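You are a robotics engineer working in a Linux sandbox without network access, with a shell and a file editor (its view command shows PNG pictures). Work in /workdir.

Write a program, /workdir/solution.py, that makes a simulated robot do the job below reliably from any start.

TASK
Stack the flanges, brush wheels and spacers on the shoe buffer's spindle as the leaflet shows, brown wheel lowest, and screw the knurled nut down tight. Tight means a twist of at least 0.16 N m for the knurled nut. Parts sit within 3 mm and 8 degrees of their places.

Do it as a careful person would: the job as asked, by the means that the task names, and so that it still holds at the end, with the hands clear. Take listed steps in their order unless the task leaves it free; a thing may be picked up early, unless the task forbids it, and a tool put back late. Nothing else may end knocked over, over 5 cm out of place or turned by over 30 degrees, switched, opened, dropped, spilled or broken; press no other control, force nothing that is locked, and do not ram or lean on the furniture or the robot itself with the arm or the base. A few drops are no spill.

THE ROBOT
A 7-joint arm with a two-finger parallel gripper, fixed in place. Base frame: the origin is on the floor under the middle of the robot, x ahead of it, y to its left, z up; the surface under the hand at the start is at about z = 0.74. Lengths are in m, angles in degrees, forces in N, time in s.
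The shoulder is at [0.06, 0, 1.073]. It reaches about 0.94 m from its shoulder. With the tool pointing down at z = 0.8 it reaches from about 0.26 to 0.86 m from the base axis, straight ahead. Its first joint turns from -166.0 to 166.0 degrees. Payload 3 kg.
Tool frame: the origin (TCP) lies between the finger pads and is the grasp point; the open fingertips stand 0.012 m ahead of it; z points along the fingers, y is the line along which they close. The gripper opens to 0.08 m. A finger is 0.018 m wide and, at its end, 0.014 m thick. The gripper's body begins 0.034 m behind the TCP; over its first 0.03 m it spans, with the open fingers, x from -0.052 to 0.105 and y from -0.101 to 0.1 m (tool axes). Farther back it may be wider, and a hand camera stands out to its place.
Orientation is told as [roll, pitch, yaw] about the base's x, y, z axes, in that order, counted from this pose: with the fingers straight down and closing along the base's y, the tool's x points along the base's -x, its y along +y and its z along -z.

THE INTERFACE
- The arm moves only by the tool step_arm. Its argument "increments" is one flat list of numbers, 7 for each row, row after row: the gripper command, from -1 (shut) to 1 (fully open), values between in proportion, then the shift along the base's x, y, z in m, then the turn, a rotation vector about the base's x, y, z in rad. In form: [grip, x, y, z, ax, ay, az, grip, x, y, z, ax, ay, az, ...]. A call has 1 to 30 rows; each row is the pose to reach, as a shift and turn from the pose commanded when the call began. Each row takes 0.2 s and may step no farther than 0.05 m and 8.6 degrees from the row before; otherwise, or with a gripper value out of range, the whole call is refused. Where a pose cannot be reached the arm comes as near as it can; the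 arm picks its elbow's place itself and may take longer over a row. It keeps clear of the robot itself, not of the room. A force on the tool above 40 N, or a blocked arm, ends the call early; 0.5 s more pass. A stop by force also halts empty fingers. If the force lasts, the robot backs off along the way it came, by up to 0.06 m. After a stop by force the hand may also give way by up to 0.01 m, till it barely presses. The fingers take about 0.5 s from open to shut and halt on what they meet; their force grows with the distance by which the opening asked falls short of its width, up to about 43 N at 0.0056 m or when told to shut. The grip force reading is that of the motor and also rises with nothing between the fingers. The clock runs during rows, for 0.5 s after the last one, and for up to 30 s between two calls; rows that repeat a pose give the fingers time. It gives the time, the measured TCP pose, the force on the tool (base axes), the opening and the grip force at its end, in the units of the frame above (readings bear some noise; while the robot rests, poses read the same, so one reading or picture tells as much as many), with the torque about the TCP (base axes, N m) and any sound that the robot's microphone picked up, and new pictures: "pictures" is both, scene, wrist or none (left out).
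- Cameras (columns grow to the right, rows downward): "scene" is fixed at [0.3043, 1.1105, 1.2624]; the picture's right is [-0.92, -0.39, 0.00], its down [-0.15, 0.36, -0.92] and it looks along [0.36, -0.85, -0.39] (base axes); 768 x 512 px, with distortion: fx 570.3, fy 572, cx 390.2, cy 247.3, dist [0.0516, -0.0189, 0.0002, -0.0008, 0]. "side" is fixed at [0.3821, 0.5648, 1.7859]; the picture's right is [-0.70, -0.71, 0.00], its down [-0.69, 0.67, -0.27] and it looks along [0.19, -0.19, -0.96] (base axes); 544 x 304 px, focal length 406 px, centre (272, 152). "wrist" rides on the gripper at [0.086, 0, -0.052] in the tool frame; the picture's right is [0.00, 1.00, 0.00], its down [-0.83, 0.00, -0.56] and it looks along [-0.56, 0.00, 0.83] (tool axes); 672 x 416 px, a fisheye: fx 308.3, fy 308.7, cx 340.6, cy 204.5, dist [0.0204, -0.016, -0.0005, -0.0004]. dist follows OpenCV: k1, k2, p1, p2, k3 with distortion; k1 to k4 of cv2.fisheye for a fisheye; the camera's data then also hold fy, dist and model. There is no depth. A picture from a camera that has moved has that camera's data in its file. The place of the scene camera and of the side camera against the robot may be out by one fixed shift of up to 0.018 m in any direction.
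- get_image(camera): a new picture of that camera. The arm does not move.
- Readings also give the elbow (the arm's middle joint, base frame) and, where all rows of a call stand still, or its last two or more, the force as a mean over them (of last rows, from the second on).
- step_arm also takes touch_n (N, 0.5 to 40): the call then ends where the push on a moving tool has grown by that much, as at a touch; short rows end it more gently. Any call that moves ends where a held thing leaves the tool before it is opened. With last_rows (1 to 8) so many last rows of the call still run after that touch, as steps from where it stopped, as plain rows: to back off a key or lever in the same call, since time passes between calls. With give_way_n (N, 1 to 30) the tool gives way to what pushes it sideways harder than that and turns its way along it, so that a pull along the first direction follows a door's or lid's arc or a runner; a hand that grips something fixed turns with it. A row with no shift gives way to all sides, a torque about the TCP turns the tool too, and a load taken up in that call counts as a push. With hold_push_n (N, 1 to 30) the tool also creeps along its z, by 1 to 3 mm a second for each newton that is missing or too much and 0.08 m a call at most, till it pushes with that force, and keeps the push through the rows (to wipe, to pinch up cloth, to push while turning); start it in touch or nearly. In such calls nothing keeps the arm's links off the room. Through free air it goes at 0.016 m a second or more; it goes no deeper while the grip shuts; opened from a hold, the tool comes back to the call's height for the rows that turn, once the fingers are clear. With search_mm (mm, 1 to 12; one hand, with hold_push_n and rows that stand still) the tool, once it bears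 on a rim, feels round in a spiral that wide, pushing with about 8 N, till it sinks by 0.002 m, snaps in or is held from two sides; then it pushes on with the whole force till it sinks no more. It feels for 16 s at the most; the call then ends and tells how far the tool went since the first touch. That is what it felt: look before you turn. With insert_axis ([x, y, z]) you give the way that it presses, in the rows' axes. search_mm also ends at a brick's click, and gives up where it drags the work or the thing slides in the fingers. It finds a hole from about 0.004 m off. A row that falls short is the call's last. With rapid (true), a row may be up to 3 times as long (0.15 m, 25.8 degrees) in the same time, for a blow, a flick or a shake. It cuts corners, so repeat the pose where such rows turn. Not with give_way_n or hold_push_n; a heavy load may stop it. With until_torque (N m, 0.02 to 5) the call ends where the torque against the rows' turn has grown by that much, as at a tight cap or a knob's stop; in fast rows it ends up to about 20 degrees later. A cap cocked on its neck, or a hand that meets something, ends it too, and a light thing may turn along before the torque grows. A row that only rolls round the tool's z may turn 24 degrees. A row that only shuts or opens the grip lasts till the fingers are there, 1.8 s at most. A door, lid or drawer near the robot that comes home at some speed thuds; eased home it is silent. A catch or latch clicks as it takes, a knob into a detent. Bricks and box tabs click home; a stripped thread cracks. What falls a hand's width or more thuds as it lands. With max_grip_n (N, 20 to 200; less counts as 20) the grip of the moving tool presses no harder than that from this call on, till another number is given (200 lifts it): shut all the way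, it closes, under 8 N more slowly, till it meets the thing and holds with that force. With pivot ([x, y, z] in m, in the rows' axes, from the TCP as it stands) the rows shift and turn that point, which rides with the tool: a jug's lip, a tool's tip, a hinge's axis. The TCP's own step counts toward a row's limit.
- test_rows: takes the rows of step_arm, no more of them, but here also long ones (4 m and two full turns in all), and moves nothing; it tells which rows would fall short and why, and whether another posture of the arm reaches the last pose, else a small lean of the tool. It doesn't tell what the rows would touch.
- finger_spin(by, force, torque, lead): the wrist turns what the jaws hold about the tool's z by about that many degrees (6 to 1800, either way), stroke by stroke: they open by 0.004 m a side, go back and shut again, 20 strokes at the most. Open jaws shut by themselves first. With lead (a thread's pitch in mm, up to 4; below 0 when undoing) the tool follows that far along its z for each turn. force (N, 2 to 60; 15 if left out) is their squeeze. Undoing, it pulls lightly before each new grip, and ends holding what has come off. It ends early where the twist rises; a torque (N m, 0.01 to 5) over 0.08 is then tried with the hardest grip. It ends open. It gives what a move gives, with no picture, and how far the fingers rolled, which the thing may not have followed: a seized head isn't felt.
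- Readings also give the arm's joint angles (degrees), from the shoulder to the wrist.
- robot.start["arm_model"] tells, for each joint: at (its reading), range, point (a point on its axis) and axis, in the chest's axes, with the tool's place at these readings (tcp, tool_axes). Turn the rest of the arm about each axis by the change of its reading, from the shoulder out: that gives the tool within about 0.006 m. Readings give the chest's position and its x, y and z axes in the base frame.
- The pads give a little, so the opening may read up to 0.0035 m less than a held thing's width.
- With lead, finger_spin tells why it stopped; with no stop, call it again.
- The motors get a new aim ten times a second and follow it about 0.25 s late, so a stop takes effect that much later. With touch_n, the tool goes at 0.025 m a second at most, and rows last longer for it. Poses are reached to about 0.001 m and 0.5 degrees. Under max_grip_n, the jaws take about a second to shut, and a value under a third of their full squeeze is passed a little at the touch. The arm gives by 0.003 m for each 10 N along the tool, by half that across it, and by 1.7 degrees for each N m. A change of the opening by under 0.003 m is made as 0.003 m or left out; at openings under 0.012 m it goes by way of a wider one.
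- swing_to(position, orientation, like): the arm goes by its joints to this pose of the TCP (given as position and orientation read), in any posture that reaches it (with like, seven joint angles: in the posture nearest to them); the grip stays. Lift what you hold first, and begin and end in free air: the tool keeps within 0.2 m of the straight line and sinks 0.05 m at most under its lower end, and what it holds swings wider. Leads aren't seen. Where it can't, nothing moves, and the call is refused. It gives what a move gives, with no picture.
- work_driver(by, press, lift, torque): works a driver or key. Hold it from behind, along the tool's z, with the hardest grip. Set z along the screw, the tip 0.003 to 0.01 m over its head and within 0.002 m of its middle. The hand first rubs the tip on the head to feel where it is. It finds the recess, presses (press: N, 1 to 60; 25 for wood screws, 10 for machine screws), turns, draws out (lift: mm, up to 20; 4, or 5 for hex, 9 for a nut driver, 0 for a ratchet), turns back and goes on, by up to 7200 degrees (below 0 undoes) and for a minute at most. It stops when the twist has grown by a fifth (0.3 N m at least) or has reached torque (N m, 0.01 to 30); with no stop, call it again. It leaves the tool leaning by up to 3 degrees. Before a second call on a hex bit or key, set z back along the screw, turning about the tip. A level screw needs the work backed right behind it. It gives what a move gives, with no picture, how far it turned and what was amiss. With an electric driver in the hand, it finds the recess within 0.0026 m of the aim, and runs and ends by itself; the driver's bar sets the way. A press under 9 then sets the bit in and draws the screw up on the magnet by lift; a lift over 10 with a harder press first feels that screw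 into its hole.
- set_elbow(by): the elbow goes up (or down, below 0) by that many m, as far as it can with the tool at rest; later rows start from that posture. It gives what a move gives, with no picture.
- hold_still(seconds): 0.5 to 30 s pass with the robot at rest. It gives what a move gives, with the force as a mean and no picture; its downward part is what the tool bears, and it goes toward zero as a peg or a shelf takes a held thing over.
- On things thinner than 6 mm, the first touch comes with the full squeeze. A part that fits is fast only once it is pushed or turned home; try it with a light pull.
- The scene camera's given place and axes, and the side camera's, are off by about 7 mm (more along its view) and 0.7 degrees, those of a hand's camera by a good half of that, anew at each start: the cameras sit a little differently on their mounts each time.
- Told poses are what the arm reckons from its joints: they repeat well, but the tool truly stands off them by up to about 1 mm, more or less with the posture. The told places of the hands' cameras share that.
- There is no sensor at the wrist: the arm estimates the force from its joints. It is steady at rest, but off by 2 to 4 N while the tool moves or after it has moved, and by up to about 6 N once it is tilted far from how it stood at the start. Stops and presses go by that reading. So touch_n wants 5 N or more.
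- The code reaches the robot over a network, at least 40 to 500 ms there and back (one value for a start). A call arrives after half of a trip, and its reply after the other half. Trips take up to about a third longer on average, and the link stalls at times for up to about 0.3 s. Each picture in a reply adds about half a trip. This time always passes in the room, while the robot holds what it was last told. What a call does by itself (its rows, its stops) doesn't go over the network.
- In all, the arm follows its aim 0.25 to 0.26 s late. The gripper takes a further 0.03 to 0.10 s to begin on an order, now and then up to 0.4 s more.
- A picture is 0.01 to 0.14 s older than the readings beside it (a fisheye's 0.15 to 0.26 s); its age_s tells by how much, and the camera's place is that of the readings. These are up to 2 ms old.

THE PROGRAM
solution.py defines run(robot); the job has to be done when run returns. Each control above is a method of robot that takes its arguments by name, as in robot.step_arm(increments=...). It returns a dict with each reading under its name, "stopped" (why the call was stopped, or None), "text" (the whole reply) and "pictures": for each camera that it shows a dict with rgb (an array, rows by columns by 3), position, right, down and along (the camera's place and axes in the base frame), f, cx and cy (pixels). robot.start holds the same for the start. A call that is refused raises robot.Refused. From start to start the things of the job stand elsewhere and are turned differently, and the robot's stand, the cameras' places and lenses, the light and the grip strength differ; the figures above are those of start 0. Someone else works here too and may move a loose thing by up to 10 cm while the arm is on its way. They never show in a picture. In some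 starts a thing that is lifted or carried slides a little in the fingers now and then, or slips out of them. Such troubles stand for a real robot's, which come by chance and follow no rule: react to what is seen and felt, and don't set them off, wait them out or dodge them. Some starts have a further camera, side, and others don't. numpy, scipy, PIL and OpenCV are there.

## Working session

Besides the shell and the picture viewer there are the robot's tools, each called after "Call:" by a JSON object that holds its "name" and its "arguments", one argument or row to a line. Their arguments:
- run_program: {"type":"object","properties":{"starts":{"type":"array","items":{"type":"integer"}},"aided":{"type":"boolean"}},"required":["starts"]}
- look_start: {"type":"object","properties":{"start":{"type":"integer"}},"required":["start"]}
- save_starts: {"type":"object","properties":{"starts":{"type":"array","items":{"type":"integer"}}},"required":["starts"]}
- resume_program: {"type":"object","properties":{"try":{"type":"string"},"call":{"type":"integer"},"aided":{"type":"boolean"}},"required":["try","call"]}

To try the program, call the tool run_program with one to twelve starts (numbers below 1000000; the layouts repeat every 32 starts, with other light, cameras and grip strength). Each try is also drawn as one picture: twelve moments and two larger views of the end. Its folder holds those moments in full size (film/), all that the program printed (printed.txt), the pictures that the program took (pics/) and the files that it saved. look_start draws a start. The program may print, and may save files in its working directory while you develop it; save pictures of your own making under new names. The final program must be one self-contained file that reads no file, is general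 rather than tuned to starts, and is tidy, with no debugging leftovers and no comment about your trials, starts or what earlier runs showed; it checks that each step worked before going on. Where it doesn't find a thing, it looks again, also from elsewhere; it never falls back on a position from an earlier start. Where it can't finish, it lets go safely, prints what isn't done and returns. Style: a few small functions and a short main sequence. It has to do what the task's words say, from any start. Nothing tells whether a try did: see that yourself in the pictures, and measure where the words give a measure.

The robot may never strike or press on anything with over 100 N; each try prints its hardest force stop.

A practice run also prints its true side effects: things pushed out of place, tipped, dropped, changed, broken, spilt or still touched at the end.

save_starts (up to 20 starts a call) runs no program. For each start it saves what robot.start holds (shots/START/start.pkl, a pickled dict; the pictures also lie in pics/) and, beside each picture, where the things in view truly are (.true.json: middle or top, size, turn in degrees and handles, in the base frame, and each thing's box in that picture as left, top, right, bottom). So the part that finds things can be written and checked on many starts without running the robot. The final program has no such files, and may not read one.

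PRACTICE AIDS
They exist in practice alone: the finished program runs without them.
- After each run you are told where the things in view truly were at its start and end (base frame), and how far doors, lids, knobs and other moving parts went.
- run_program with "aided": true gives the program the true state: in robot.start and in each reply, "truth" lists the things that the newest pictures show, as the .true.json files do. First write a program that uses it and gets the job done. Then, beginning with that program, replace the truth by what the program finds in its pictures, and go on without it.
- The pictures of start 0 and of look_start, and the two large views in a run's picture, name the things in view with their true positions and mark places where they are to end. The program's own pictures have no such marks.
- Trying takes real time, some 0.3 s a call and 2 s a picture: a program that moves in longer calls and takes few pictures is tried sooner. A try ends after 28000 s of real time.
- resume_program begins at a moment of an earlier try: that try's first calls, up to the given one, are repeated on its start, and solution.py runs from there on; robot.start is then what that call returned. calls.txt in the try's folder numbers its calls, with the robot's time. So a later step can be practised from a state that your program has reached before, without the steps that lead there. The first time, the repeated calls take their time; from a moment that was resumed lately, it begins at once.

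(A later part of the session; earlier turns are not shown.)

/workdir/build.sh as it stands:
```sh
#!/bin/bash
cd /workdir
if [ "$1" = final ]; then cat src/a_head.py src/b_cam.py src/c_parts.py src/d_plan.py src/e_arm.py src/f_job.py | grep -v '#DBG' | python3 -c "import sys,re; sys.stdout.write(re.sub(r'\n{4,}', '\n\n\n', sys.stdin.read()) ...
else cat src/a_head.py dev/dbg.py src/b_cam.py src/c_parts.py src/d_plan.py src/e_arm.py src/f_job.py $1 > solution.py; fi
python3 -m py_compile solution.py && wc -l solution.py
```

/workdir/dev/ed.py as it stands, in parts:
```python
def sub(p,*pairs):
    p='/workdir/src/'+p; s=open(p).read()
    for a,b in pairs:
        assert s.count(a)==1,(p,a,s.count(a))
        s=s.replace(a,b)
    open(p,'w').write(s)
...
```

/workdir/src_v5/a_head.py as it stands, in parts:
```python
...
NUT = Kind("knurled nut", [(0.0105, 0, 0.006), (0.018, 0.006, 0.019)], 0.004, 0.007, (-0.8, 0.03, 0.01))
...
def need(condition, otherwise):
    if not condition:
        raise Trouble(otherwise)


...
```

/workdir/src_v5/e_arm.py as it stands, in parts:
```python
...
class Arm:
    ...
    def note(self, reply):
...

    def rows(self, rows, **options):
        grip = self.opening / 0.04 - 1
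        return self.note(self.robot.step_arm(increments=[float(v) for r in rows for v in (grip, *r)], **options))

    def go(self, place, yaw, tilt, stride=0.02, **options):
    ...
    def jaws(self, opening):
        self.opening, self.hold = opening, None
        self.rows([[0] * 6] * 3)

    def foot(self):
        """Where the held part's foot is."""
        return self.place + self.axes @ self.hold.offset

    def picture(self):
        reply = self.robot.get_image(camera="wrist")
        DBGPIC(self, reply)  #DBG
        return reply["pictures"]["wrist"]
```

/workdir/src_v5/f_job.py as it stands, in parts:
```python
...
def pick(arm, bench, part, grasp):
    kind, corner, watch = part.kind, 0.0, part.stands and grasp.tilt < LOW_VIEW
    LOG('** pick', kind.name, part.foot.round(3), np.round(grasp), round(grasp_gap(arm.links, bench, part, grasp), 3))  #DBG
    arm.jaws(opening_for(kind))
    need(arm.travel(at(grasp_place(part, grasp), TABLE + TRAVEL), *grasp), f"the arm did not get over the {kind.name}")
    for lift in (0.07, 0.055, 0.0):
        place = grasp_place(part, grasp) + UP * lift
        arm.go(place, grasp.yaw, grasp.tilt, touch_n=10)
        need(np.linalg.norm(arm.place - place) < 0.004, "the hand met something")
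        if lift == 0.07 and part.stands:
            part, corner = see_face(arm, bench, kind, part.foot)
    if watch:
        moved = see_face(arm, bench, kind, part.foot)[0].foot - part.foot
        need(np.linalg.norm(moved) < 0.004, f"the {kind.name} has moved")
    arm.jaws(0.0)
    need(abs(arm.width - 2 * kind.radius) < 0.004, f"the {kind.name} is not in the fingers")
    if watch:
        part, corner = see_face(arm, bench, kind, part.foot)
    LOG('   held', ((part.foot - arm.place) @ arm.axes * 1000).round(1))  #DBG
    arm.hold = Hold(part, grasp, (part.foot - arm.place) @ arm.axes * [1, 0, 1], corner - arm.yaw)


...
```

Call:
{"name": "resume_program", "arguments": {
  "try": "025_start78",
  "call": 56
}}

```text
start 78: the program ran to its end; ended at 1040 s after 645 calls; force stops 5, the hardest at 114 N; side effects: none; picture: runs/035_start78/film.png
truly, at the start (base frame, m): brass flange middle [0.664, 0.391, 0.744], turned 101.0 degrees; brown brush wheel middle [0.431, 0.143, 0.758], turned 135.0 degrees; spacer middle [0.449, 0.239, 0.745], turned 46.0 degrees; black brush wheel middle [0.581, 0.52, 0.758], turned 4.0 degrees; spacer middle [0.719, 0.111, 0.745], turned 65.0 degrees; cream wool wheel middle [0.517, -0.019, 0.758], turned 75.0 degrees; brass flange middle [0.707, 0.237, 0.744], turned 55.0 degrees; knurled nut middle [0.485, 0.317, 0.749], turned 157.0 degrees
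truly, at the end (base frame, m): brass flange middle [0.664, 0.391, 0.744], turned 101.0 degrees; brown brush wheel middle [0.428, 0.141, 0.758], turned 144.0 degrees; spacer middle [0.449, 0.239, 0.745], turned 46.0 degrees; black brush wheel middle [0.581, 0.52, 0.758], turned 4.0 degrees; spacer middle [0.719, 0.111, 0.745], turned 65.0 degrees; cream wool wheel middle [0.517, -0.019, 0.758], turned 75.0 degrees; brass flange middle [0.59, 0.17, 0.77], turned 49.0 degrees; knurled nut middle [0.485, 0.317, 0.749], turned 157.0 degrees
same state, max 20 dt 1.4 F [0.9, 0.9, -0.3] w 0.0563 g 22.3 stopped in row 1: the force on the tool passed its limit at 114 N (the readings are from a
then 200 dt 1.4 F [0.1, 0.8, -0.4] w 0.0563 g 21.5 
air 200 dt 1.4 F [0.2, -0.3, -0.1] w 0.0 g 17.0 
air 60 dt 1.5 F [0.2, -0.3, -0.1] w 0.0 g 17.0 
air 40 dt 1.4 F [0.1, -0.3, -0.1] w 0.0 g 17.2 
air 20 dt 1.4 F [0.1, -0.3, -0.1] w 0.0 g 16.8 
plain dt 1.6 F [0.6, 0.5, 1.2] w 0.0563 g 21.7 
max20 dt 1.6 F [0.5, 0.2, 1.6] w 0.0563 g 21.8 
near dt 1.6 F [0.1, -0.1, 1.2] w 0.057 g 22.0 
plain dt 1.1 F [0.0, 1.8, 1.2] w 0.0669 g 0.1 stopped in row 1: the force on the tool passed its limit at 90 N (the readings are from af
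max20 dt 1.0 F [0.1, 0.4, 0.5] w 0.056 g 22.4 stopped in row 1: the force on the tool passed its limit at 52 N (the readings are from af
plain dt 1.1 F [-0.2, -0.2, 1.9] w 0.0563 g 22.2 stopped in row 1: the force on the tool passed its limit at 58 N (the readings are from af
plain dt 1.2 F [0.3, 0.8, -0.1] w 0.0566 g 21.5 stopped in row 1: the force on the tool changed by as much as was asked; the commanded pos
max20 dt 1.4 F [1.0, -0.6, 1.1] w 0.056 g 22.0 stopped in row 2: the force on the tool changed by as much as was asked; the commanded pos
max20 dt 1.0 F [0.9, 0.2, 2.2] w 0.0563 g 22.2 stopped in row 1: the force on the tool passed its limit at 52 N (the readings are from af
{'plain': [70, 3], 'max20': [70, 3], 'near': [70, 0]}
```

```bash
cd /workdir && cat > dev/x_grip.py <<'EOF'
import numpy as np
def run(robot):
    def rows(openings, d=(0, 0, 0), turn=0.0, wait=0, **kw):
        n = len(openings)
        s = [max(0, i + 1 - wait) / (n - wait) for i in range(n)]
        inc = [float(v) for k, o in zip(s, openings) for v in (o / 0.04 - 1, *(np.array(d) * k), 0, 0, turn * k)]
        return robot.step_arm(increments=inc, **kw)
    def show(tag, r, t0):
        print(tag, 'dt %.1f' % (r['clock'] - t0), 'w', r['gripper_width'], 'g', r['grasp_force'], (r['stopped'] or '')[8:75])
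    r = robot.start
    W = 0.056
    modes = {
        'steps': [W + 0.0057, W + 0.0025, W - 0.0007, 0],
        'plain': [0] * 2,
    }
    t = r['clock']; r = rows(modes['steps']); show('same state, steps', r, t)
    home, yaw0 = np.array(robot.start['position']), robot.start['orientation'][2]
    rng = np.random.default_rng(2)
    count = {k: [0, 0, 0.0] for k in modes}
    for i in range(420):
        name = 'plain' if i % 4 == 3 else 'steps'
        r = rows([0.07] * 3, home - r['position'] + [*rng.uniform(-0.001, 0.001, 2), 0], np.radians(yaw0 + rng.uniform(-8, 8) - r['orientation'][2]), wait=1)
        t = r['clock']; r = rows(modes[name], d=(0, 0, 0.0004), touch_n=5)
        count[name][0] += 1; count[name][2] += r['clock'] - t
        if r['stopped'] or i < 4:
            count[name][1] += bool(r['stopped']); show(name, r, t)
    rows([0.07] * 2)
    print(count)
EOF
cp dev/x_grip.py solution.py
```

```text
(no output)
```

Call:
{"name": "resume_program", "arguments": {
  "try": "025_start78",
  "call": 56
}}

```text
start 78: the program ran to its end; ended at 2249 s after 842 calls; force stops 3, the hardest at 49 N; side effects: none; picture: runs/036_start78/film.png
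truly, at the start (base frame, m): brass flange middle [0.664, 0.391, 0.744], turned 101.0 degrees; brown brush wheel middle [0.431, 0.143, 0.758], turned 135.0 degrees; spacer middle [0.449, 0.239, 0.745], turned 46.0 degrees; black brush wheel middle [0.581, 0.52, 0.758], turned 4.0 degrees; spacer middle [0.719, 0.111, 0.745], turned 65.0 degrees; cream wool wheel middle [0.517, -0.019, 0.758], turned 75.0 degrees; brass flange middle [0.707, 0.237, 0.744], turned 55.0 degrees; knurled nut middle [0.485, 0.317, 0.749], turned 157.0 degrees
truly, at the end (base frame, m): brass flange middle [0.664, 0.391, 0.744], turned 101.0 degrees; brown brush wheel middle [0.429, 0.141, 0.758], turned 143.0 degrees; spacer middle [0.449, 0.239, 0.745], turned 46.0 degrees; black brush wheel middle [0.581, 0.52, 0.758], turned 4.0 degrees; spacer middle [0.719, 0.111, 0.745], turned 65.0 degrees; cream wool wheel middle [0.517, -0.019, 0.758], turned 75.0 degrees; brass flange middle [0.59, 0.17, 0.77], turned 49.0 degrees; knurled nut middle [0.485, 0.317, 0.749], turned 157.0 degrees
same state, steps dt 7.0 w 0.057 g 21.9 
steps dt 2.4 w 0.057 g 21.9 
steps dt 6.6 w 0.057 g 22.3 
steps dt 2.0 w 0.0563 g 22.0 
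plain dt 2.0 w 0.056 g 21.9 
plain dt 1.1 w 0.0563 g 22.3 in row 1: the force on the tool passed its limit at 43 N (the readi
plain dt 1.1 w 0.0566 g 21.6 in row 1: the force on the tool passed its limit at 49 N (the readi
plain dt 1.3 w 0.057 g 22.3 in row 2: the force on the tool changed by as much as was asked; th
plain dt 1.3 w 0.0557 g 21.8 in row 2: the force on the tool changed by as much as was asked; th
plain dt 1.1 w 0.0566 g 21.9 in row 1: the force on the tool passed its limit at 47 N (the readi
{'steps': [315, 0, 1255.5000000000018], 'plain': [105, 5, 180.7000000000006]}
```

```bash
cd /workdir && python3 - <<'EOF'
import sys; sys.path.insert(0,'dev')
from ed import sub
sub('src/e_arm.py',
('''    def rows(self, rows, **options):
        grip = self.opening / 0.04 - 1
        return self.note(self.robot.step_arm(increments=[float(v) for r in rows for v in (grip, *r)], **options))
''','''    def rows(self, rows, openings=None, **options):
        grips = np.full(len(rows), openings or self.opening) / 0.04 - 1
        return self.note(self.robot.step_arm(increments=np.c_[grips, rows].ravel().tolist(), **options))
'''),
('''        self.rows([[0] * 6] * 3)

''','''        self.rows([[0] * 6] * 3)

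    def grip(self, kind):
        """Shut the jaws in small steps, so that they meet the part gently."""
        self.opening, width = 0.0, 2 * kind.radius
        self.rows([[0] * 6] * 6, [width + 0.0057, width + 0.0025, width - 0.0007, 0, 0, 0])
        need(abs(self.width - width) < 0.004, f"the {kind.name} is not in the fingers")

'''))
sub('src/f_job.py',
('''    arm.jaws(0.0)
    need(abs(arm.width - 2 * kind.radius) < 0.004, f"the {kind.name} is not in the fingers")
''','''    arm.grip(kind)
'''),
('''    arm.jaws(0.0)
    need(abs(arm.width - 2 * NUT.radius) < 0.004, "the nut is not in the fingers")
''','''    arm.grip(NUT)
'''))
EOF
grep -n "jaws(0.0)" src/*.py; python3 -c "
import numpy as np
print(np.c_[np.full(6,[0.06,0.05,0.04,0,0,0])/0.04-1, [[0]*6]*6].ravel().tolist()[:15]); print(np.c_[np.full(2,None or 0.0)/0.04-1, [np.arange(6.)]*2])"; ./build.sh final; md5sum solution.py; awk 'length>120' solution.py | wc -l
```

```text
src/f_job.py:130:    arm.jaws(0.0)
src/f_job.py:203:    arm.jaws(0.0)
[0.5, 0.0, 0.0, 0.0, 0.0, 0.0, 0.0, 0.25, 0.0, 0.0, 0.0, 0.0, 0.0, 0.0, 0.0]
[[-1.  0.  1.  2.  3.  4.  5.]
 [-1.  0.  1.  2.  3.  4.  5.]]
1049 solution.py
48139a4e039b9a13835c8e0741141afa  solution.py
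0
Traceback (most recent call last):
  File "<stdin>", line 3, in <module>
  File "/workdir/dev/ed.py", line 2, in sub
    p='/workdir/src/'+p; s=open(p).read()
                           ~~~~^^^
FileNotFoundError: [Errno 2] No such file or directory: '/workdir/src/src/e_arm.py'
```

Call:
{"name": "run_program", "arguments": {
  "starts": [81,82,83,84,85,86,87,88,89,90,91,110]
}}

```text
start 81: the program ran to its end; ended at 783 s after 266 calls; force stops 0; side effects: none; picture: runs/037_start81/film.png
truly, at the start (base frame, m): brass flange middle [0.241, 0.709, 0.744], turned 146.0 degrees; brown brush wheel middle [0.575, 0.571, 0.758], turned -90.0 degrees; spacer middle [0.547, 0.358, 0.745], turned -18.0 degrees; black brush wheel middle [0.502, 0.641, 0.758], turned -46.0 degrees; spacer middle [0.413, 0.644, 0.745], turned 110.0 degrees; cream wool wheel middle [0.621, 0.392, 0.758], turned 47.0 degrees; brass flange middle [0.352, 0.267, 0.744], turned -31.0 degrees; knurled nut middle [0.343, 0.665, 0.749], turned 29.0 degrees
truly, at the end (base frame, m): brass flange middle [0.474, 0.502, 0.906], turned 121.0 degrees; brown brush wheel middle [0.474, 0.502, 0.792], turned -100.0 degrees; spacer middle [0.474, 0.502, 0.861], turned -8.0 degrees; black brush wheel middle [0.474, 0.502, 0.838], turned -50.0 degrees; spacer middle [0.474, 0.502, 0.815], turned 97.0 degrees; cream wool wheel middle [0.474, 0.502, 0.884], turned 68.0 degrees; brass flange middle [0.474, 0.502, 0.77], turned -46.0 degrees; knurled nut middle [0.474, 0.502, 0.92], turned 18.0 degrees; leaflet middle [0.743, 0.725, 0.873], turned -39.0 degrees
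Looking again: the cream wool wheel slipped out of the fingers
The nut stands a twist of 0.69 N m
All is stacked and tight

start 82: the program ran to its end; ended at 800 s after 321 calls; force stops 0; side effects: none; picture: runs/037_start82/film.png
truly, at the start (base frame, m): brass flange middle [0.511, 0.635, 0.744], turned -172.0 degrees; brown brush wheel middle [0.418, 0.309, 0.758], turned -104.0 degrees; spacer middle [0.583, 0.426, 0.745], turned -90.0 degrees; black brush wheel middle [0.569, 0.552, 0.758], turned 14.0 degrees; spacer middle [0.565, 0.266, 0.745], turned -123.0 degrees; cream wool wheel middle [0.647, 0.467, 0.758], turned -62.0 degrees; brass flange middle [0.741, 0.319, 0.744], turned 6.0 degrees; knurled nut middle [0.549, 0.349, 0.749], turned -104.0 degrees
truly, at the end (base frame, m): brass flange middle [0.474, 0.431, 0.77], turned 180.0 degrees; brown brush wheel middle [0.473, 0.432, 0.792], turned -105.0 degrees; spacer middle [0.474, 0.432, 0.815], turned -83.0 degrees; black brush wheel middle [0.473, 0.431, 0.838], turned 13.0 degrees; spacer middle [0.474, 0.431, 0.861], turned -104.0 degrees; cream wool wheel middle [0.474, 0.431, 0.884], turned -45.0 degrees; brass flange middle [0.473, 0.432, 0.906], turned 16.0 degrees; knurled nut middle [0.474, 0.431, 0.92], turned -94.0 degrees; leaflet middle [0.774, 0.629, 0.873], turned -43.0 degrees
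Looking again: the cream wool wheel slipped out of the fingers
Looking again: the brass flange slipped out of the fingers
Looking again: the brass flange slipped out of the fingers
The nut stands a twist of 0.55 N m
All is stacked and tight

start 83: the program ran to its end; ended at 737 s after 264 calls; force stops 0; side effects: none; picture: runs/037_start83/film.png
truly, at the start (base frame, m): brass flange middle [0.468, 0.442, 0.744], turned -83.0 degrees; brown brush wheel middle [0.477, 0.199, 0.758], turned -22.0 degrees; spacer middle [0.768, 0.262, 0.745], turned 135.0 degrees; black brush wheel middle [0.701, 0.506, 0.758], turned -147.0 degrees; spacer middle [0.555, 0.486, 0.745], turned 107.0 degrees; cream wool wheel middle [0.754, 0.361, 0.758], turned 71.0 degrees; brass flange middle [0.624, 0.169, 0.744], turned -137.0 degrees; knurled nut middle [0.623, 0.578, 0.749], turned 105.0 degrees
truly, at the end (base frame, m): brass flange middle [0.59, 0.37, 0.77], turned -95.0 degrees; brown brush wheel middle [0.59, 0.37, 0.792], turned -31.0 degrees; spacer middle [0.59, 0.37, 0.861], turned 148.0 degrees; black brush wheel middle [0.59, 0.37, 0.838], turned -150.0 degrees; spacer middle [0.59, 0.37, 0.815], turned 95.0 degrees; cream wool wheel middle [0.59, 0.37, 0.884], turned 90.0 degrees; brass flange middle [0.59, 0.37, 0.906], turned -118.0 degrees; knurled nut middle [0.59, 0.37, 0.92], turned 94.0 degrees; leaflet middle [0.94, 0.268, 0.873], turned -95.0 degrees
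Looking again: the black brush wheel is not where it was
The nut stands a twist of 0.48 N m
All is stacked and tight

start 84: the program ran to its end; ended at 768 s after 239 calls; force stops 0; side effects: none; picture: runs/037_start84/film.png
truly, at the start (base frame, m): brass flange middle [0.657, 0.417, 0.744], turned -153.0 degrees; brown brush wheel middle [0.695, 0.497, 0.758], turned -157.0 degrees; spacer middle [0.595, 0.383, 0.745], turned 139.0 degrees; black brush wheel middle [0.427, 0.65, 0.758], turned 48.0 degrees; spacer middle [0.494, 0.3, 0.745], turned 52.0 degrees; cream wool wheel middle [0.719, 0.324, 0.758], turned 121.0 degrees; brass flange middle [0.404, 0.38, 0.744], turned -7.0 degrees; knurled nut middle [0.563, 0.594, 0.749], turned -79.0 degrees
truly, at the end (base frame, m): brass flange middle [0.509, 0.466, 0.906], turned -141.0 degrees; brown brush wheel middle [0.509, 0.467, 0.792], turned -165.0 degrees; spacer middle [0.509, 0.466, 0.815], turned 150.0 degrees; black brush wheel middle [0.509, 0.467, 0.838], turned 14.0 degrees; spacer middle [0.509, 0.466, 0.861], turned 63.0 degrees; cream wool wheel middle [0.509, 0.466, 0.884], turned 136.0 degrees; brass flange middle [0.509, 0.466, 0.77], turned -13.0 degrees; knurled nut middle [0.509, 0.467, 0.92], turned -83.0 degrees; leaflet middle [0.655, 0.784, 0.873], turned -44.0 degrees
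The nut stands a twist of 0.47 N m
All is stacked and tight

start 85: the program ran to its end; ended at 796 s after 291 calls; force stops 0; side effects: none; picture: runs/037_start85/film.png
truly, at the start (base frame, m): brass flange middle [0.719, 0.217, 0.744], turned 87.0 degrees; brown brush wheel middle [0.436, -0.031, 0.758], turned 79.0 degrees; spacer middle [0.698, -0.063, 0.745], turned -15.0 degrees; black brush wheel middle [0.719, 0.406, 0.758], turned 74.0 degrees; spacer middle [0.521, 0.391, 0.745], turned -122.0 degrees; cream wool wheel middle [0.421, 0.191, 0.758], turned -69.0 degrees; brass flange middle [0.597, 0.048, 0.744], turned 56.0 degrees; knurled nut middle [0.593, 0.243, 0.749], turned 92.0 degrees
truly, at the end (base frame, m): brass flange middle [0.59, 0.17, 0.906], turned 87.0 degrees; brown brush wheel middle [0.59, 0.17, 0.792], turned 90.0 degrees; spacer middle [0.59, 0.17, 0.861], turned 8.0 degrees; black brush wheel middle [0.59, 0.17, 0.838], turned 90.0 degrees; spacer middle [0.59, 0.17, 0.815], turned -142.0 degrees; cream wool wheel middle [0.59, 0.17, 0.884], turned -89.0 degrees; brass flange middle [0.59, 0.17, 0.77], turned 68.0 degrees; knurled nut middle [0.59, 0.17, 0.92], turned 156.0 degrees; leaflet middle [0.927, 0.164, 0.873], turned -85.0 degrees
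The nut stands a twist of 0.47 N m
All is stacked and tight

start 86: the program ran to its end; ended at 693 s after 239 calls; force stops 0; side effects: none; picture: runs/037_start86/film.png
truly, at the start (base frame, m): brass flange middle [0.425, 0.37, 0.744], turned 137.0 degrees; brown brush wheel middle [0.504, 0.27, 0.758], turned 155.0 degrees; spacer middle [0.695, 0.375, 0.745], turned -155.0 degrees; black brush wheel middle [0.424, 0.604, 0.758], turned 41.0 degrees; spacer middle [0.406, 0.687, 0.745], turned 27.0 degrees; cream wool wheel middle [0.647, 0.319, 0.758], turned 41.0 degrees; brass flange middle [0.517, 0.565, 0.744], turned 45.0 degrees; knurled nut middle [0.585, 0.451, 0.749], turned -174.0 degrees
truly, at the end (base frame, m): brass flange middle [0.509, 0.396, 0.77], turned 132.0 degrees; brown brush wheel middle [0.509, 0.396, 0.792], turned 133.0 degrees; spacer middle [0.509, 0.396, 0.815], turned -144.0 degrees; black brush wheel middle [0.509, 0.396, 0.838], turned 13.0 degrees; spacer middle [0.509, 0.396, 0.861], turned 2.0 degrees; cream wool wheel middle [0.509, 0.396, 0.884], turned 75.0 degrees; brass flange middle [0.509, 0.396, 0.906], turned 36.0 degrees; knurled nut middle [0.509, 0.396, 0.92], turned -173.0 degrees; leaflet middle [0.739, 0.648, 0.873], turned -36.0 degrees
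The nut stands a twist of 0.52 N m
All is stacked and tight

start 87: the program ran to its end; ended at 691 s after 238 calls; force stops 0; side effects: none; picture: runs/037_start87/film.png
truly, at the start (base frame, m): brass flange middle [0.608, 0.457, 0.744], turned -76.0 degrees; brown brush wheel middle [0.691, 0.332, 0.758], turned -105.0 degrees; spacer middle [0.374, 0.319, 0.745], turned -57.0 degrees; black brush wheel middle [0.261, 0.674, 0.758], turned 164.0 degrees; spacer middle [0.323, 0.55, 0.745], turned -91.0 degrees; cream wool wheel middle [0.461, 0.556, 0.758], turned 28.0 degrees; brass flange middle [0.462, 0.294, 0.744], turned 75.0 degrees; knurled nut middle [0.559, 0.571, 0.749], turned -91.0 degrees
truly, at the end (base frame, m): brass flange middle [0.474, 0.431, 0.77], turned -71.0 degrees; brown brush wheel middle [0.474, 0.431, 0.792], turned -105.0 degrees; spacer middle [0.474, 0.431, 0.815], turned -56.0 degrees; black brush wheel middle [0.474, 0.431, 0.838], turned 135.0 degrees; spacer middle [0.474, 0.432, 0.861], turned -109.0 degrees; cream wool wheel middle [0.474, 0.431, 0.884], turned 14.0 degrees; brass flange middle [0.474, 0.431, 0.906], turned 85.0 degrees; knurled nut middle [0.474, 0.431, 0.92], turned -94.0 degrees; leaflet middle [0.645, 0.723, 0.873], turned -50.0 degrees
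The nut stands a twist of 0.47 N m
All is stacked and tight

start 88: the program ran to its end; ended at 655 s after 240 calls; force stops 0; side effects: none; picture: runs/037_start88/film.png
truly, at the start (base frame, m): brass flange middle [0.315, 0.599, 0.744], turned 16.0 degrees; brown brush wheel middle [0.723, 0.309, 0.758], turned -130.0 degrees; spacer middle [0.33, 0.444, 0.745], turned 61.0 degrees; black brush wheel middle [0.501, 0.508, 0.758], turned -147.0 degrees; spacer middle [0.186, 0.444, 0.745], turned 25.0 degrees; cream wool wheel middle [0.636, 0.471, 0.758], turned -75.0 degrees; brass flange middle [0.56, 0.58, 0.744], turned 2.0 degrees; knurled nut middle [0.394, 0.566, 0.749], turned 23.0 degrees
truly, at the end (base frame, m): brass flange middle [0.474, 0.431, 0.906], turned -5.0 degrees; brown brush wheel middle [0.474, 0.431, 0.792], turned -107.0 degrees; spacer middle [0.473, 0.431, 0.815], turned 49.0 degrees; black brush wheel middle [0.474, 0.432, 0.838], turned -165.0 degrees; spacer middle [0.474, 0.431, 0.861], turned -10.0 degrees; cream wool wheel middle [0.474, 0.431, 0.884], turned -44.0 degrees; brass flange middle [0.473, 0.432, 0.77], turned -2.0 degrees; knurled nut middle [0.474, 0.431, 0.92], turned 10.0 degrees; leaflet middle [0.758, 0.642, 0.873], turned -51.0 degrees
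The nut stands a twist of 0.52 N m
All is stacked and tight

start 89: the program ran to its end; ended at 1722 s after 567 calls; force stops 0; side effects: none; picture: runs/037_start89/film.png
truly, at the start (base frame, m): brass flange middle [0.434, 0.589, 0.744], turned 128.0 degrees; brown brush wheel middle [0.425, 0.484, 0.758], turned -124.0 degrees; spacer middle [0.696, 0.33, 0.745], turned -24.0 degrees; black brush wheel middle [0.61, 0.379, 0.758], turned 102.0 degrees; spacer middle [0.248, 0.425, 0.745], turned 120.0 degrees; cream wool wheel middle [0.371, 0.404, 0.758], turned 161.0 degrees; brass flange middle [0.601, 0.228, 0.744], turned -99.0 degrees; knurled nut middle [0.583, 0.531, 0.749], turned -132.0 degrees
truly, at the end (base frame, m): brass flange middle [0.509, 0.396, 0.906], turned 112.0 degrees; brown brush wheel middle [0.509, 0.396, 0.792], turned -165.0 degrees; spacer middle [0.509, 0.395, 0.815], turned -10.0 degrees; black brush wheel middle [0.509, 0.396, 0.838], turned 139.0 degrees; spacer middle [0.509, 0.395, 0.861], turned 96.0 degrees; cream wool wheel middle [0.509, 0.396, 0.884], turned 134.0 degrees; brass flange middle [0.509, 0.396, 0.77], turned -75.0 degrees; knurled nut middle [0.509, 0.396, 0.92], turned -111.0 degrees; leaflet middle [0.76, 0.64, 0.873], turned -38.0 degrees
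Looking again: the brass flange slipped out of the fingers
Looking again: the hand met something
Looking again: the knurled nut slipped out of the fingers
The nut stands a twist of 0.58 N m
All is stacked and tight

start 90: the program ran to its end; ended at 809 s after 293 calls; force stops 0; side effects: none; picture: runs/037_start90/film.png
truly, at the start (base frame, m): brass flange middle [0.772, 0.249, 0.744], turned 87.0 degrees; brown brush wheel middle [0.521, 0.183, 0.758], turned 117.0 degrees; spacer middle [0.651, 0.156, 0.745], turned 7.0 degrees; black brush wheel middle [0.579, 0.516, 0.758], turned -73.0 degrees; spacer middle [0.664, 0.435, 0.745], turned -54.0 degrees; cream wool wheel middle [0.49, 0.364, 0.758], turned -60.0 degrees; brass flange middle [0.771, 0.158, 0.744], turned -10.0 degrees; knurled nut middle [0.666, 0.583, 0.749], turned -145.0 degrees
truly, at the end (base frame, m): brass flange middle [0.64, 0.32, 0.77], turned -101.0 degrees; brown brush wheel middle [0.64, 0.32, 0.792], turned 150.0 degrees; spacer middle [0.64, 0.32, 0.861], turned 16.0 degrees; black brush wheel middle [0.64, 0.321, 0.838], turned -90.0 degrees; spacer middle [0.64, 0.321, 0.815], turned -54.0 degrees; cream wool wheel middle [0.64, 0.32, 0.884], turned -89.0 degrees; brass flange middle [0.64, 0.32, 0.906], turned 7.0 degrees; knurled nut middle [0.64, 0.32, 0.92], turned -156.0 degrees; leaflet middle [0.978, 0.3, 0.873], turned -92.0 degrees
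Looking again: the brass flange is not where it was
The nut stands a twist of 0.54 N m
All is stacked and tight

start 91: the program ran to its end; ended at 872 s after 307 calls; force stops 0; side effects: none; picture: runs/037_start91/film.png
truly, at the start (base frame, m): brass flange middle [0.611, -0.55, 0.744], turned -138.0 degrees; brown brush wheel middle [0.163, -0.841, 0.758], turned -123.0 degrees; spacer middle [0.181, -0.67, 0.745], turned -97.0 degrees; black brush wheel middle [0.393, -0.528, 0.758], turned -34.0 degrees; spacer middle [0.304, -0.675, 0.745], turned 6.0 degrees; cream wool wheel middle [-0.043, -0.83, 0.758], turned -122.0 degrees; brass flange middle [0.35, -0.725, 0.744], turned 97.0 degrees; knurled nut middle [0.165, -0.53, 0.749], turned 44.0 degrees
truly, at the end (base frame, m): brass flange middle [0.254, -0.58, 0.906], turned -165.0 degrees; brown brush wheel middle [0.255, -0.58, 0.792], turned -132.0 degrees; spacer middle [0.254, -0.58, 0.861], turned -89.0 degrees; black brush wheel middle [0.254, -0.58, 0.838], turned -76.0 degrees; spacer middle [0.255, -0.58, 0.815], turned 4.0 degrees; cream wool wheel middle [0.254, -0.58, 0.884], turned -75.0 degrees; brass flange middle [0.255, -0.58, 0.77], turned 99.0 degrees; knurled nut middle [0.254, -0.58, 0.92], turned 49.0 degrees; leaflet middle [0.432, -0.89, 0.873], turned -130.0 degrees
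Looking again: the hand met something
Looking again: the cream wool wheel slipped out of the fingers
The nut stands a twist of 0.54 N m
All is stacked and tight

start 110: the program ran to its end; ended at 695 s after 239 calls; force stops 0; side effects: none; picture: runs/037_start110/film.png
truly, at the start (base frame, m): brass flange middle [0.664, 0.391, 0.744], turned 101.0 degrees; brown brush wheel middle [0.431, 0.143, 0.758], turned 135.0 degrees; spacer middle [0.449, 0.239, 0.745], turned 46.0 degrees; black brush wheel middle [0.581, 0.52, 0.758], turned 4.0 degrees; spacer middle [0.719, 0.111, 0.745], turned 65.0 degrees; cream wool wheel middle [0.517, -0.019, 0.758], turned 75.0 degrees; brass flange middle [0.707, 0.237, 0.744], turned 55.0 degrees; knurled nut middle [0.485, 0.317, 0.749], turned 157.0 degrees
truly, at the end (base frame, m): brass flange middle [0.59, 0.17, 0.906], turned 86.0 degrees; brown brush wheel middle [0.59, 0.17, 0.792], turned 150.0 degrees; spacer middle [0.59, 0.17, 0.861], turned 34.0 degrees; black brush wheel middle [0.59, 0.17, 0.838], turned -35.0 degrees; spacer middle [0.59, 0.17, 0.815], turned 72.0 degrees; cream wool wheel middle [0.59, 0.17, 0.884], turned 91.0 degrees; brass flange middle [0.59, 0.17, 0.77], turned 52.0 degrees; knurled nut middle [0.59, 0.17, 0.92], turned 138.0 degrees; leaflet middle [0.916, 0.184, 0.873], turned -86.0 degrees
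The nut stands a twist of 0.49 N m
All is stacked and tight
```

```bash
cd /workdir && python3 - <<'EOF'
import sys; sys.path.insert(0,'dev')
from ed import sub
sub('e_arm.py',
('''    def rows(self, rows, **options):
        grip = self.opening / 0.04 - 1
        return self.note(self.robot.step_arm(increments=[float(v) for r in rows for v in (grip, *r)], **options))
''','''    def rows(self, rows, openings=None, **options):
        grips = np.full(len(rows), openings or self.opening) / 0.04 - 1
        return self.note(self.robot.step_arm(increments=np.c_[grips, rows].ravel().tolist(), **options))
'''),
('''        self.rows([[0] * 6] * 3)

''','''        self.rows([[0] * 6] * 3)

    def grip(self, kind):
        """Shut the jaws in small steps, so that they meet the part gently."""
        self.opening, width = 0.0, 2 * kind.radius
        self.rows([[0] * 6] * 6, [width + 0.0057, width + 0.0025, width - 0.0007, 0, 0, 0])
        need(abs(self.width - width) < 0.004, f"the {kind.name} is not in the fingers")

'''))
sub('f_job.py',
('''    arm.jaws(0.0)
    need(abs(arm.width - 2 * kind.radius) < 0.004, f"the {kind.name} is not in the fingers")
''','''    arm.grip(kind)
'''),
('''    arm.jaws(0.0)
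    need(abs(arm.width - 2 * NUT.radius) < 0.004, "the nut is not in the fingers")
''','''    arm.grip(NUT)
'''))
EOF
diff -r src_v5 src; ./build.sh final; md5sum solution.py; awk 'length>120' solution.py | wc -l; awk '{d=$2-p; p=$2; printf "%d:%.0f:%s ", $1,$2,substr($4,1,2)}' runs/037_start89/calls.txt | fold -w 220 | head -40
```

```text
diff -r src_v5/e_arm.py src/e_arm.py
24,26c24,26
<     def rows(self, rows, **options):
<         grip = self.opening / 0.04 - 1
<         return self.note(self.robot.step_arm(increments=[float(v) for r in rows for v in (grip, *r)], **options))
---
>     def rows(self, rows, openings=None, **options):
>         grips = np.full(len(rows), openings or self.opening) / 0.04 - 1
>         return self.note(self.robot.step_arm(increments=np.c_[grips, rows].ravel().tolist(), **options))
73a74,79
> 
>     def grip(self, kind):
>         """Shut the jaws in small steps, so that they meet the part gently."""
>         self.opening, width = 0.0, 2 * kind.radius
>         self.rows([[0] * 6] * 6, [width + 0.0057, width + 0.0025, width - 0.0007, 0, 0, 0])
>         need(abs(self.width - width) < 0.004, f"the {kind.name} is not in the fingers")
diff -r src_v5/f_job.py src/f_job.py
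130,131c130
<     arm.jaws(0.0)
<     need(abs(arm.width - 2 * kind.radius) < 0.004, f"the {kind.name} is not in the fingers")
---
>     arm.grip(kind)
203,204c202
<     arm.jaws(0.0)
<     need(abs(arm.width - 2 * NUT.radius) < 0.004, "the nut is not in the fingers")
---
>     arm.grip(NUT)
1053 solution.py
8b127926e97713df08d00c057001f876  solution.py
0
1:2:sw 2:2:ge 3:4:sw 4:4:ge 5:6:sw 6:6:ge 7:8:sw 8:8:ge 9:11:sw 10:11:ge 11:16:st 12:16:ge 13:18:st 14:21:sw 15:21:ge 16:26:st 17:27:ge 18:29:st 19:32:sw 20:32:ge 21:37:st 22:37:ge 23:39:st 24:42:sw 25:42:ge 26:47:st 27:
47:ge 28:68:st 29:70:st 30:74:sw 31:83:st 32:83:ge 33:85:st 34:88:st 35:88:ge 36:89:st 37:90:ge 38:91:st 39:92:st 40:96:st 41:97:st 42:99:sw 43:99:ge 44:102:sw 45:102:ge 46:104:sw 47:104:ge 48:108:sw 49:108:ge 50:111:sw 
51:111:ge 52:114:sw 53:114:ge 54:117:sw 55:117:ge 56:134:st 57:137:st 58:140:sw 59:149:st 60:149:ge 61:151:st 62:154:st 63:156:st 64:159:st 65:160:st 66:163:sw 67:163:ge 68:164:sw 69:164:ge 70:167:sw 71:167:ge 72:170:sw 
73:170:ge 74:173:sw 75:173:ge 76:176:sw 77:176:ge 78:179:sw 79:179:ge 80:197:st 81:199:st 82:204:sw 83:213:st 84:213:ge 85:214:st 86:217:st 87:218:ge 88:219:st 89:219:ge 90:223:st 91:227:st 92:228:sw 93:229:st 94:229:ge 
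95:231:st 96:235:st 97:237:st 98:238:st 99:238:ge 100:241:st 101:242:st 102:244:st 103:246:sw 104:254:st 105:254:ge 106:255:st 107:258:st 108:258:ge 109:260:st 110:260:ge 111:264:st 112:267:st 113:268:sw 114:270:st 115:2
70:ge 116:272:st 117:277:st 118:279:st 119:280:st 120:280:ge 121:282:st 122:284:st 123:286:st 124:289:sw 125:297:st 126:297:ge 127:299:st 128:302:st 129:302:ge 130:304:st 131:304:ge 132:308:st 133:313:st 134:314:sw 135:3
15:st 136:315:ge 137:317:st 138:321:st 139:323:st 140:325:st 141:325:ge 142:327:st 143:328:st 144:330:st 145:332:sw 146:340:st 147:340:ge 148:342:st 149:345:st 150:345:ge 151:347:st 152:347:ge 153:350:st 154:353:st 155:3
54:sw 156:356:st 157:356:ge 158:358:st 159:363:st 160:365:st 161:366:st 162:368:st 163:368:ge 164:370:st 165:371:st 166:373:st 167:375:sw 168:384:st 169:384:ge 170:385:st 171:388:st 172:388:ge 173:390:st 174:390:ge 175:3
94:st 176:399:st 177:400:sw 178:402:st 179:402:ge 180:404:st 181:408:st 182:410:st 183:411:st 184:412:ge 185:413:st 186:415:st 187:417:st 188:418:sw 189:426:st 190:426:ge 191:428:st 192:431:st 193:431:ge 194:433:st 195:4
33:ge 196:436:st 197:440:st 198:441:sw 199:442:st 200:442:ge 201:444:st 202:450:st 203:451:st 204:453:st 205:453:ge 206:455:st 207:456:st 208:458:st 209:460:sw 210:470:st 211:470:ge 212:471:st 213:474:st 214:475:ge 215:4
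76:st 216:476:ge 217:480:st 218:485:st 219:486:sw 220:487:st 221:487:ge 222:489:st 223:492:st 224:494:st 225:495:st 226:495:ge 227:497:st 228:498:st 229:500:st 230:502:sw 231:511:st 232:511:ge 233:512:st 234:516:st 235:5
16:ge 236:517:st 237:518:ge 238:519:st 239:520:st 240:523:st 241:525:st 242:528:sw 243:528:ge 244:530:sw 245:530:ge 246:532:sw 247:532:ge 248:537:sw 249:537:ge 250:540:sw 251:540:ge 252:543:sw 253:543:ge 254:546:sw 255:5
46:ge 256:552:sw 257:554:st 258:554:ge 259:586:st 260:590:sw 261:596:st 262:596:ge 263:598:st 264:600:sw 265:609:st 266:609:ge 267:612:st 268:614:sw 269:617:st 270:617:ge 271:619:st 272:621:sw 273:627:st 274:627:ge 275:6
30:st 276:632:sw 277:640:st 278:640:ge 279:643:st 280:645:sw 281:654:st 282:654:ge 283:664:st 284:665:st 285:666:st 286:674:sw 287:682:st 288:684:st 289:687:st 290:688:st 291:692:st 292:696:st 293:700:sw 294:710:st 295:7
14:st 296:716:st 297:719:st 298:721:st 299:723:sw 300:723:ge 301:726:sw 302:726:ge 303:728:sw 304:728:ge 305:732:sw 306:732:ge 307:735:sw 308:735:ge 309:738:sw 310:738:ge 311:741:sw 312:741:ge 313:748:sw 314:750:st 315:7
50:ge 316:780:st 317:785:sw 318:793:st 319:793:ge 320:796:st 321:798:sw 322:806:st 323:806:ge 324:809:st 325:811:sw 326:819:st 327:820:ge 328:822:st 329:825:sw 330:833:st 331:833:ge 332:836:st 333:838:sw 334:846:st 335:8
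46:ge 336:849:st 337:851:sw 338:859:st 339:859:ge 340:869:st 341:870:st 342:872:st 343:879:sw 344:888:st 345:889:st 346:892:st 347:894:st 348:898:st 349:899:st 350:904:sw 351:914:st 352:918:st 353:919:st 354:923:st 355:9
24:st 356:927:sw 357:927:ge 358:930:sw 359:930:ge 360:932:sw 361:932:ge 362:936:sw 363:936:ge 364:939:sw 365:939:ge 366:942:sw 367:942:ge 368:945:sw 369:945:ge 370:952:sw 371:953:st 372:954:ge 373:985:st 374:989:sw 375:9
97:st 376:997:ge 377:1000:st 378:1002:sw 379:1010:st 380:1011:ge 381:1014:st 382:1016:sw 383:1024:st 384:1024:ge 385:1027:st 386:1029:sw 387:1038:st 388:1038:ge 389:1040:st 390:1043:sw 391:1051:st 392:1051:ge 393:1054:st
 394:1056:sw 395:1064:st 396:1064:ge 397:1074:st 398:1075:st 399:1077:st 400:1084:sw 401:1092:st 402:1093:st 403:1096:st 404:1098:st 405:1100:st 406:1101:st 407:1103:st 408:1105:st 409:1108:sw 410:1108:ge 411:1111:sw 412
:1111:ge 413:1112:sw 414:1113:ge 415:1117:sw 416:1117:ge 417:1120:sw 418:1120:ge 419:1123:sw 420:1123:ge 421:1126:sw 422:1126:ge 423:1133:sw 424:1134:st 425:1134:ge 426:1166:st 427:1170:sw 428:1178:st 429:1178:ge 430:118
1:st 431:1183:sw 432:1191:st 433:1191:ge 434:1194:st 435:1197:sw 436:1205:st 437:1205:ge 438:1208:st 439:1210:sw 440:1218:st 441:1218:ge 442:1221:st 443:1223:sw 444:1231:st 445:1232:ge 446:1234:st 447:1237:sw 448:1245:st
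 449:1245:ge 450:1254:st 451:1256:st 452:1257:st 453:1261:sw 454:1270:st 455:1271:st 456:1274:st 457:1276:st 458:1279:st 459:1281:st 460:1284:sw 461:1294:st 462:1298:st 463:1299:st 464:1303:st 465:1304:st 466:1307:sw 467
:1307:ge 468:1310:sw 469:1310:ge 470:1311:sw 471:1312:ge 472:1315:sw 473:1315:ge 474:1318:sw 475:1318:ge 476:1321:sw 477:1321:ge 478:1324:sw 479:1324:ge 480:1334:sw 481:1343:st 482:1343:ge 483:1346:st 484:1348:sw 485:135
6:st 486:1356:ge 487:1359:st 488:1361:sw 489:1369:st 490:1370:ge 491:1372:st 492:1375:sw 493:1383:st 494:1383:ge 495:1386:st 496:1388:sw 497:1396:st 498:1396:ge 499:1399:st 500:1401:sw 501:1409:st 502:1410:ge 503:1419:st
 504:1420:st 505:1422:st 506:1427:sw 507:1435:st 508:1435:ge 509:1437:st 510:1440:st 511:1440:ge 512:1442:st 513:1442:ge 514:1446:st 515:1450:st 516:1451:sw 517:1453:st 518:1453:ge 519:1455:st 520:1460:st 521:1461:st 522
:1462:st 523:1462:ge 524:1464:st 525:1466:st 526:1469:sw 527:1473:st 528:1482:fi 529:1488:st 530:1496:fi 531:1503:st 532:1511:fi 533:1518:st 534:1526:fi 535:1533:st 536:1541:fi 537:1548:st 538:1557:fi 539:1563:st 540:157
2:fi 541:1578:st 542:1586:fi 543:1593:st 544:1602:fi 545:1608:st 546:1616:fi 547:1623:st 548:1631:fi 549:1638:st 550:1647:fi 551:1653:st 552:1662:fi 553:1668:st 554:1676:fi 555:1683:st 556:1692:fi 557:1698:st 558:1711:fi
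 559:1712:st 560:1714:st 561:1715:st 562:1716:st 563:1717:st 564:1717:ge 565:1719:st 566:1721:st 567:1722:st 
```

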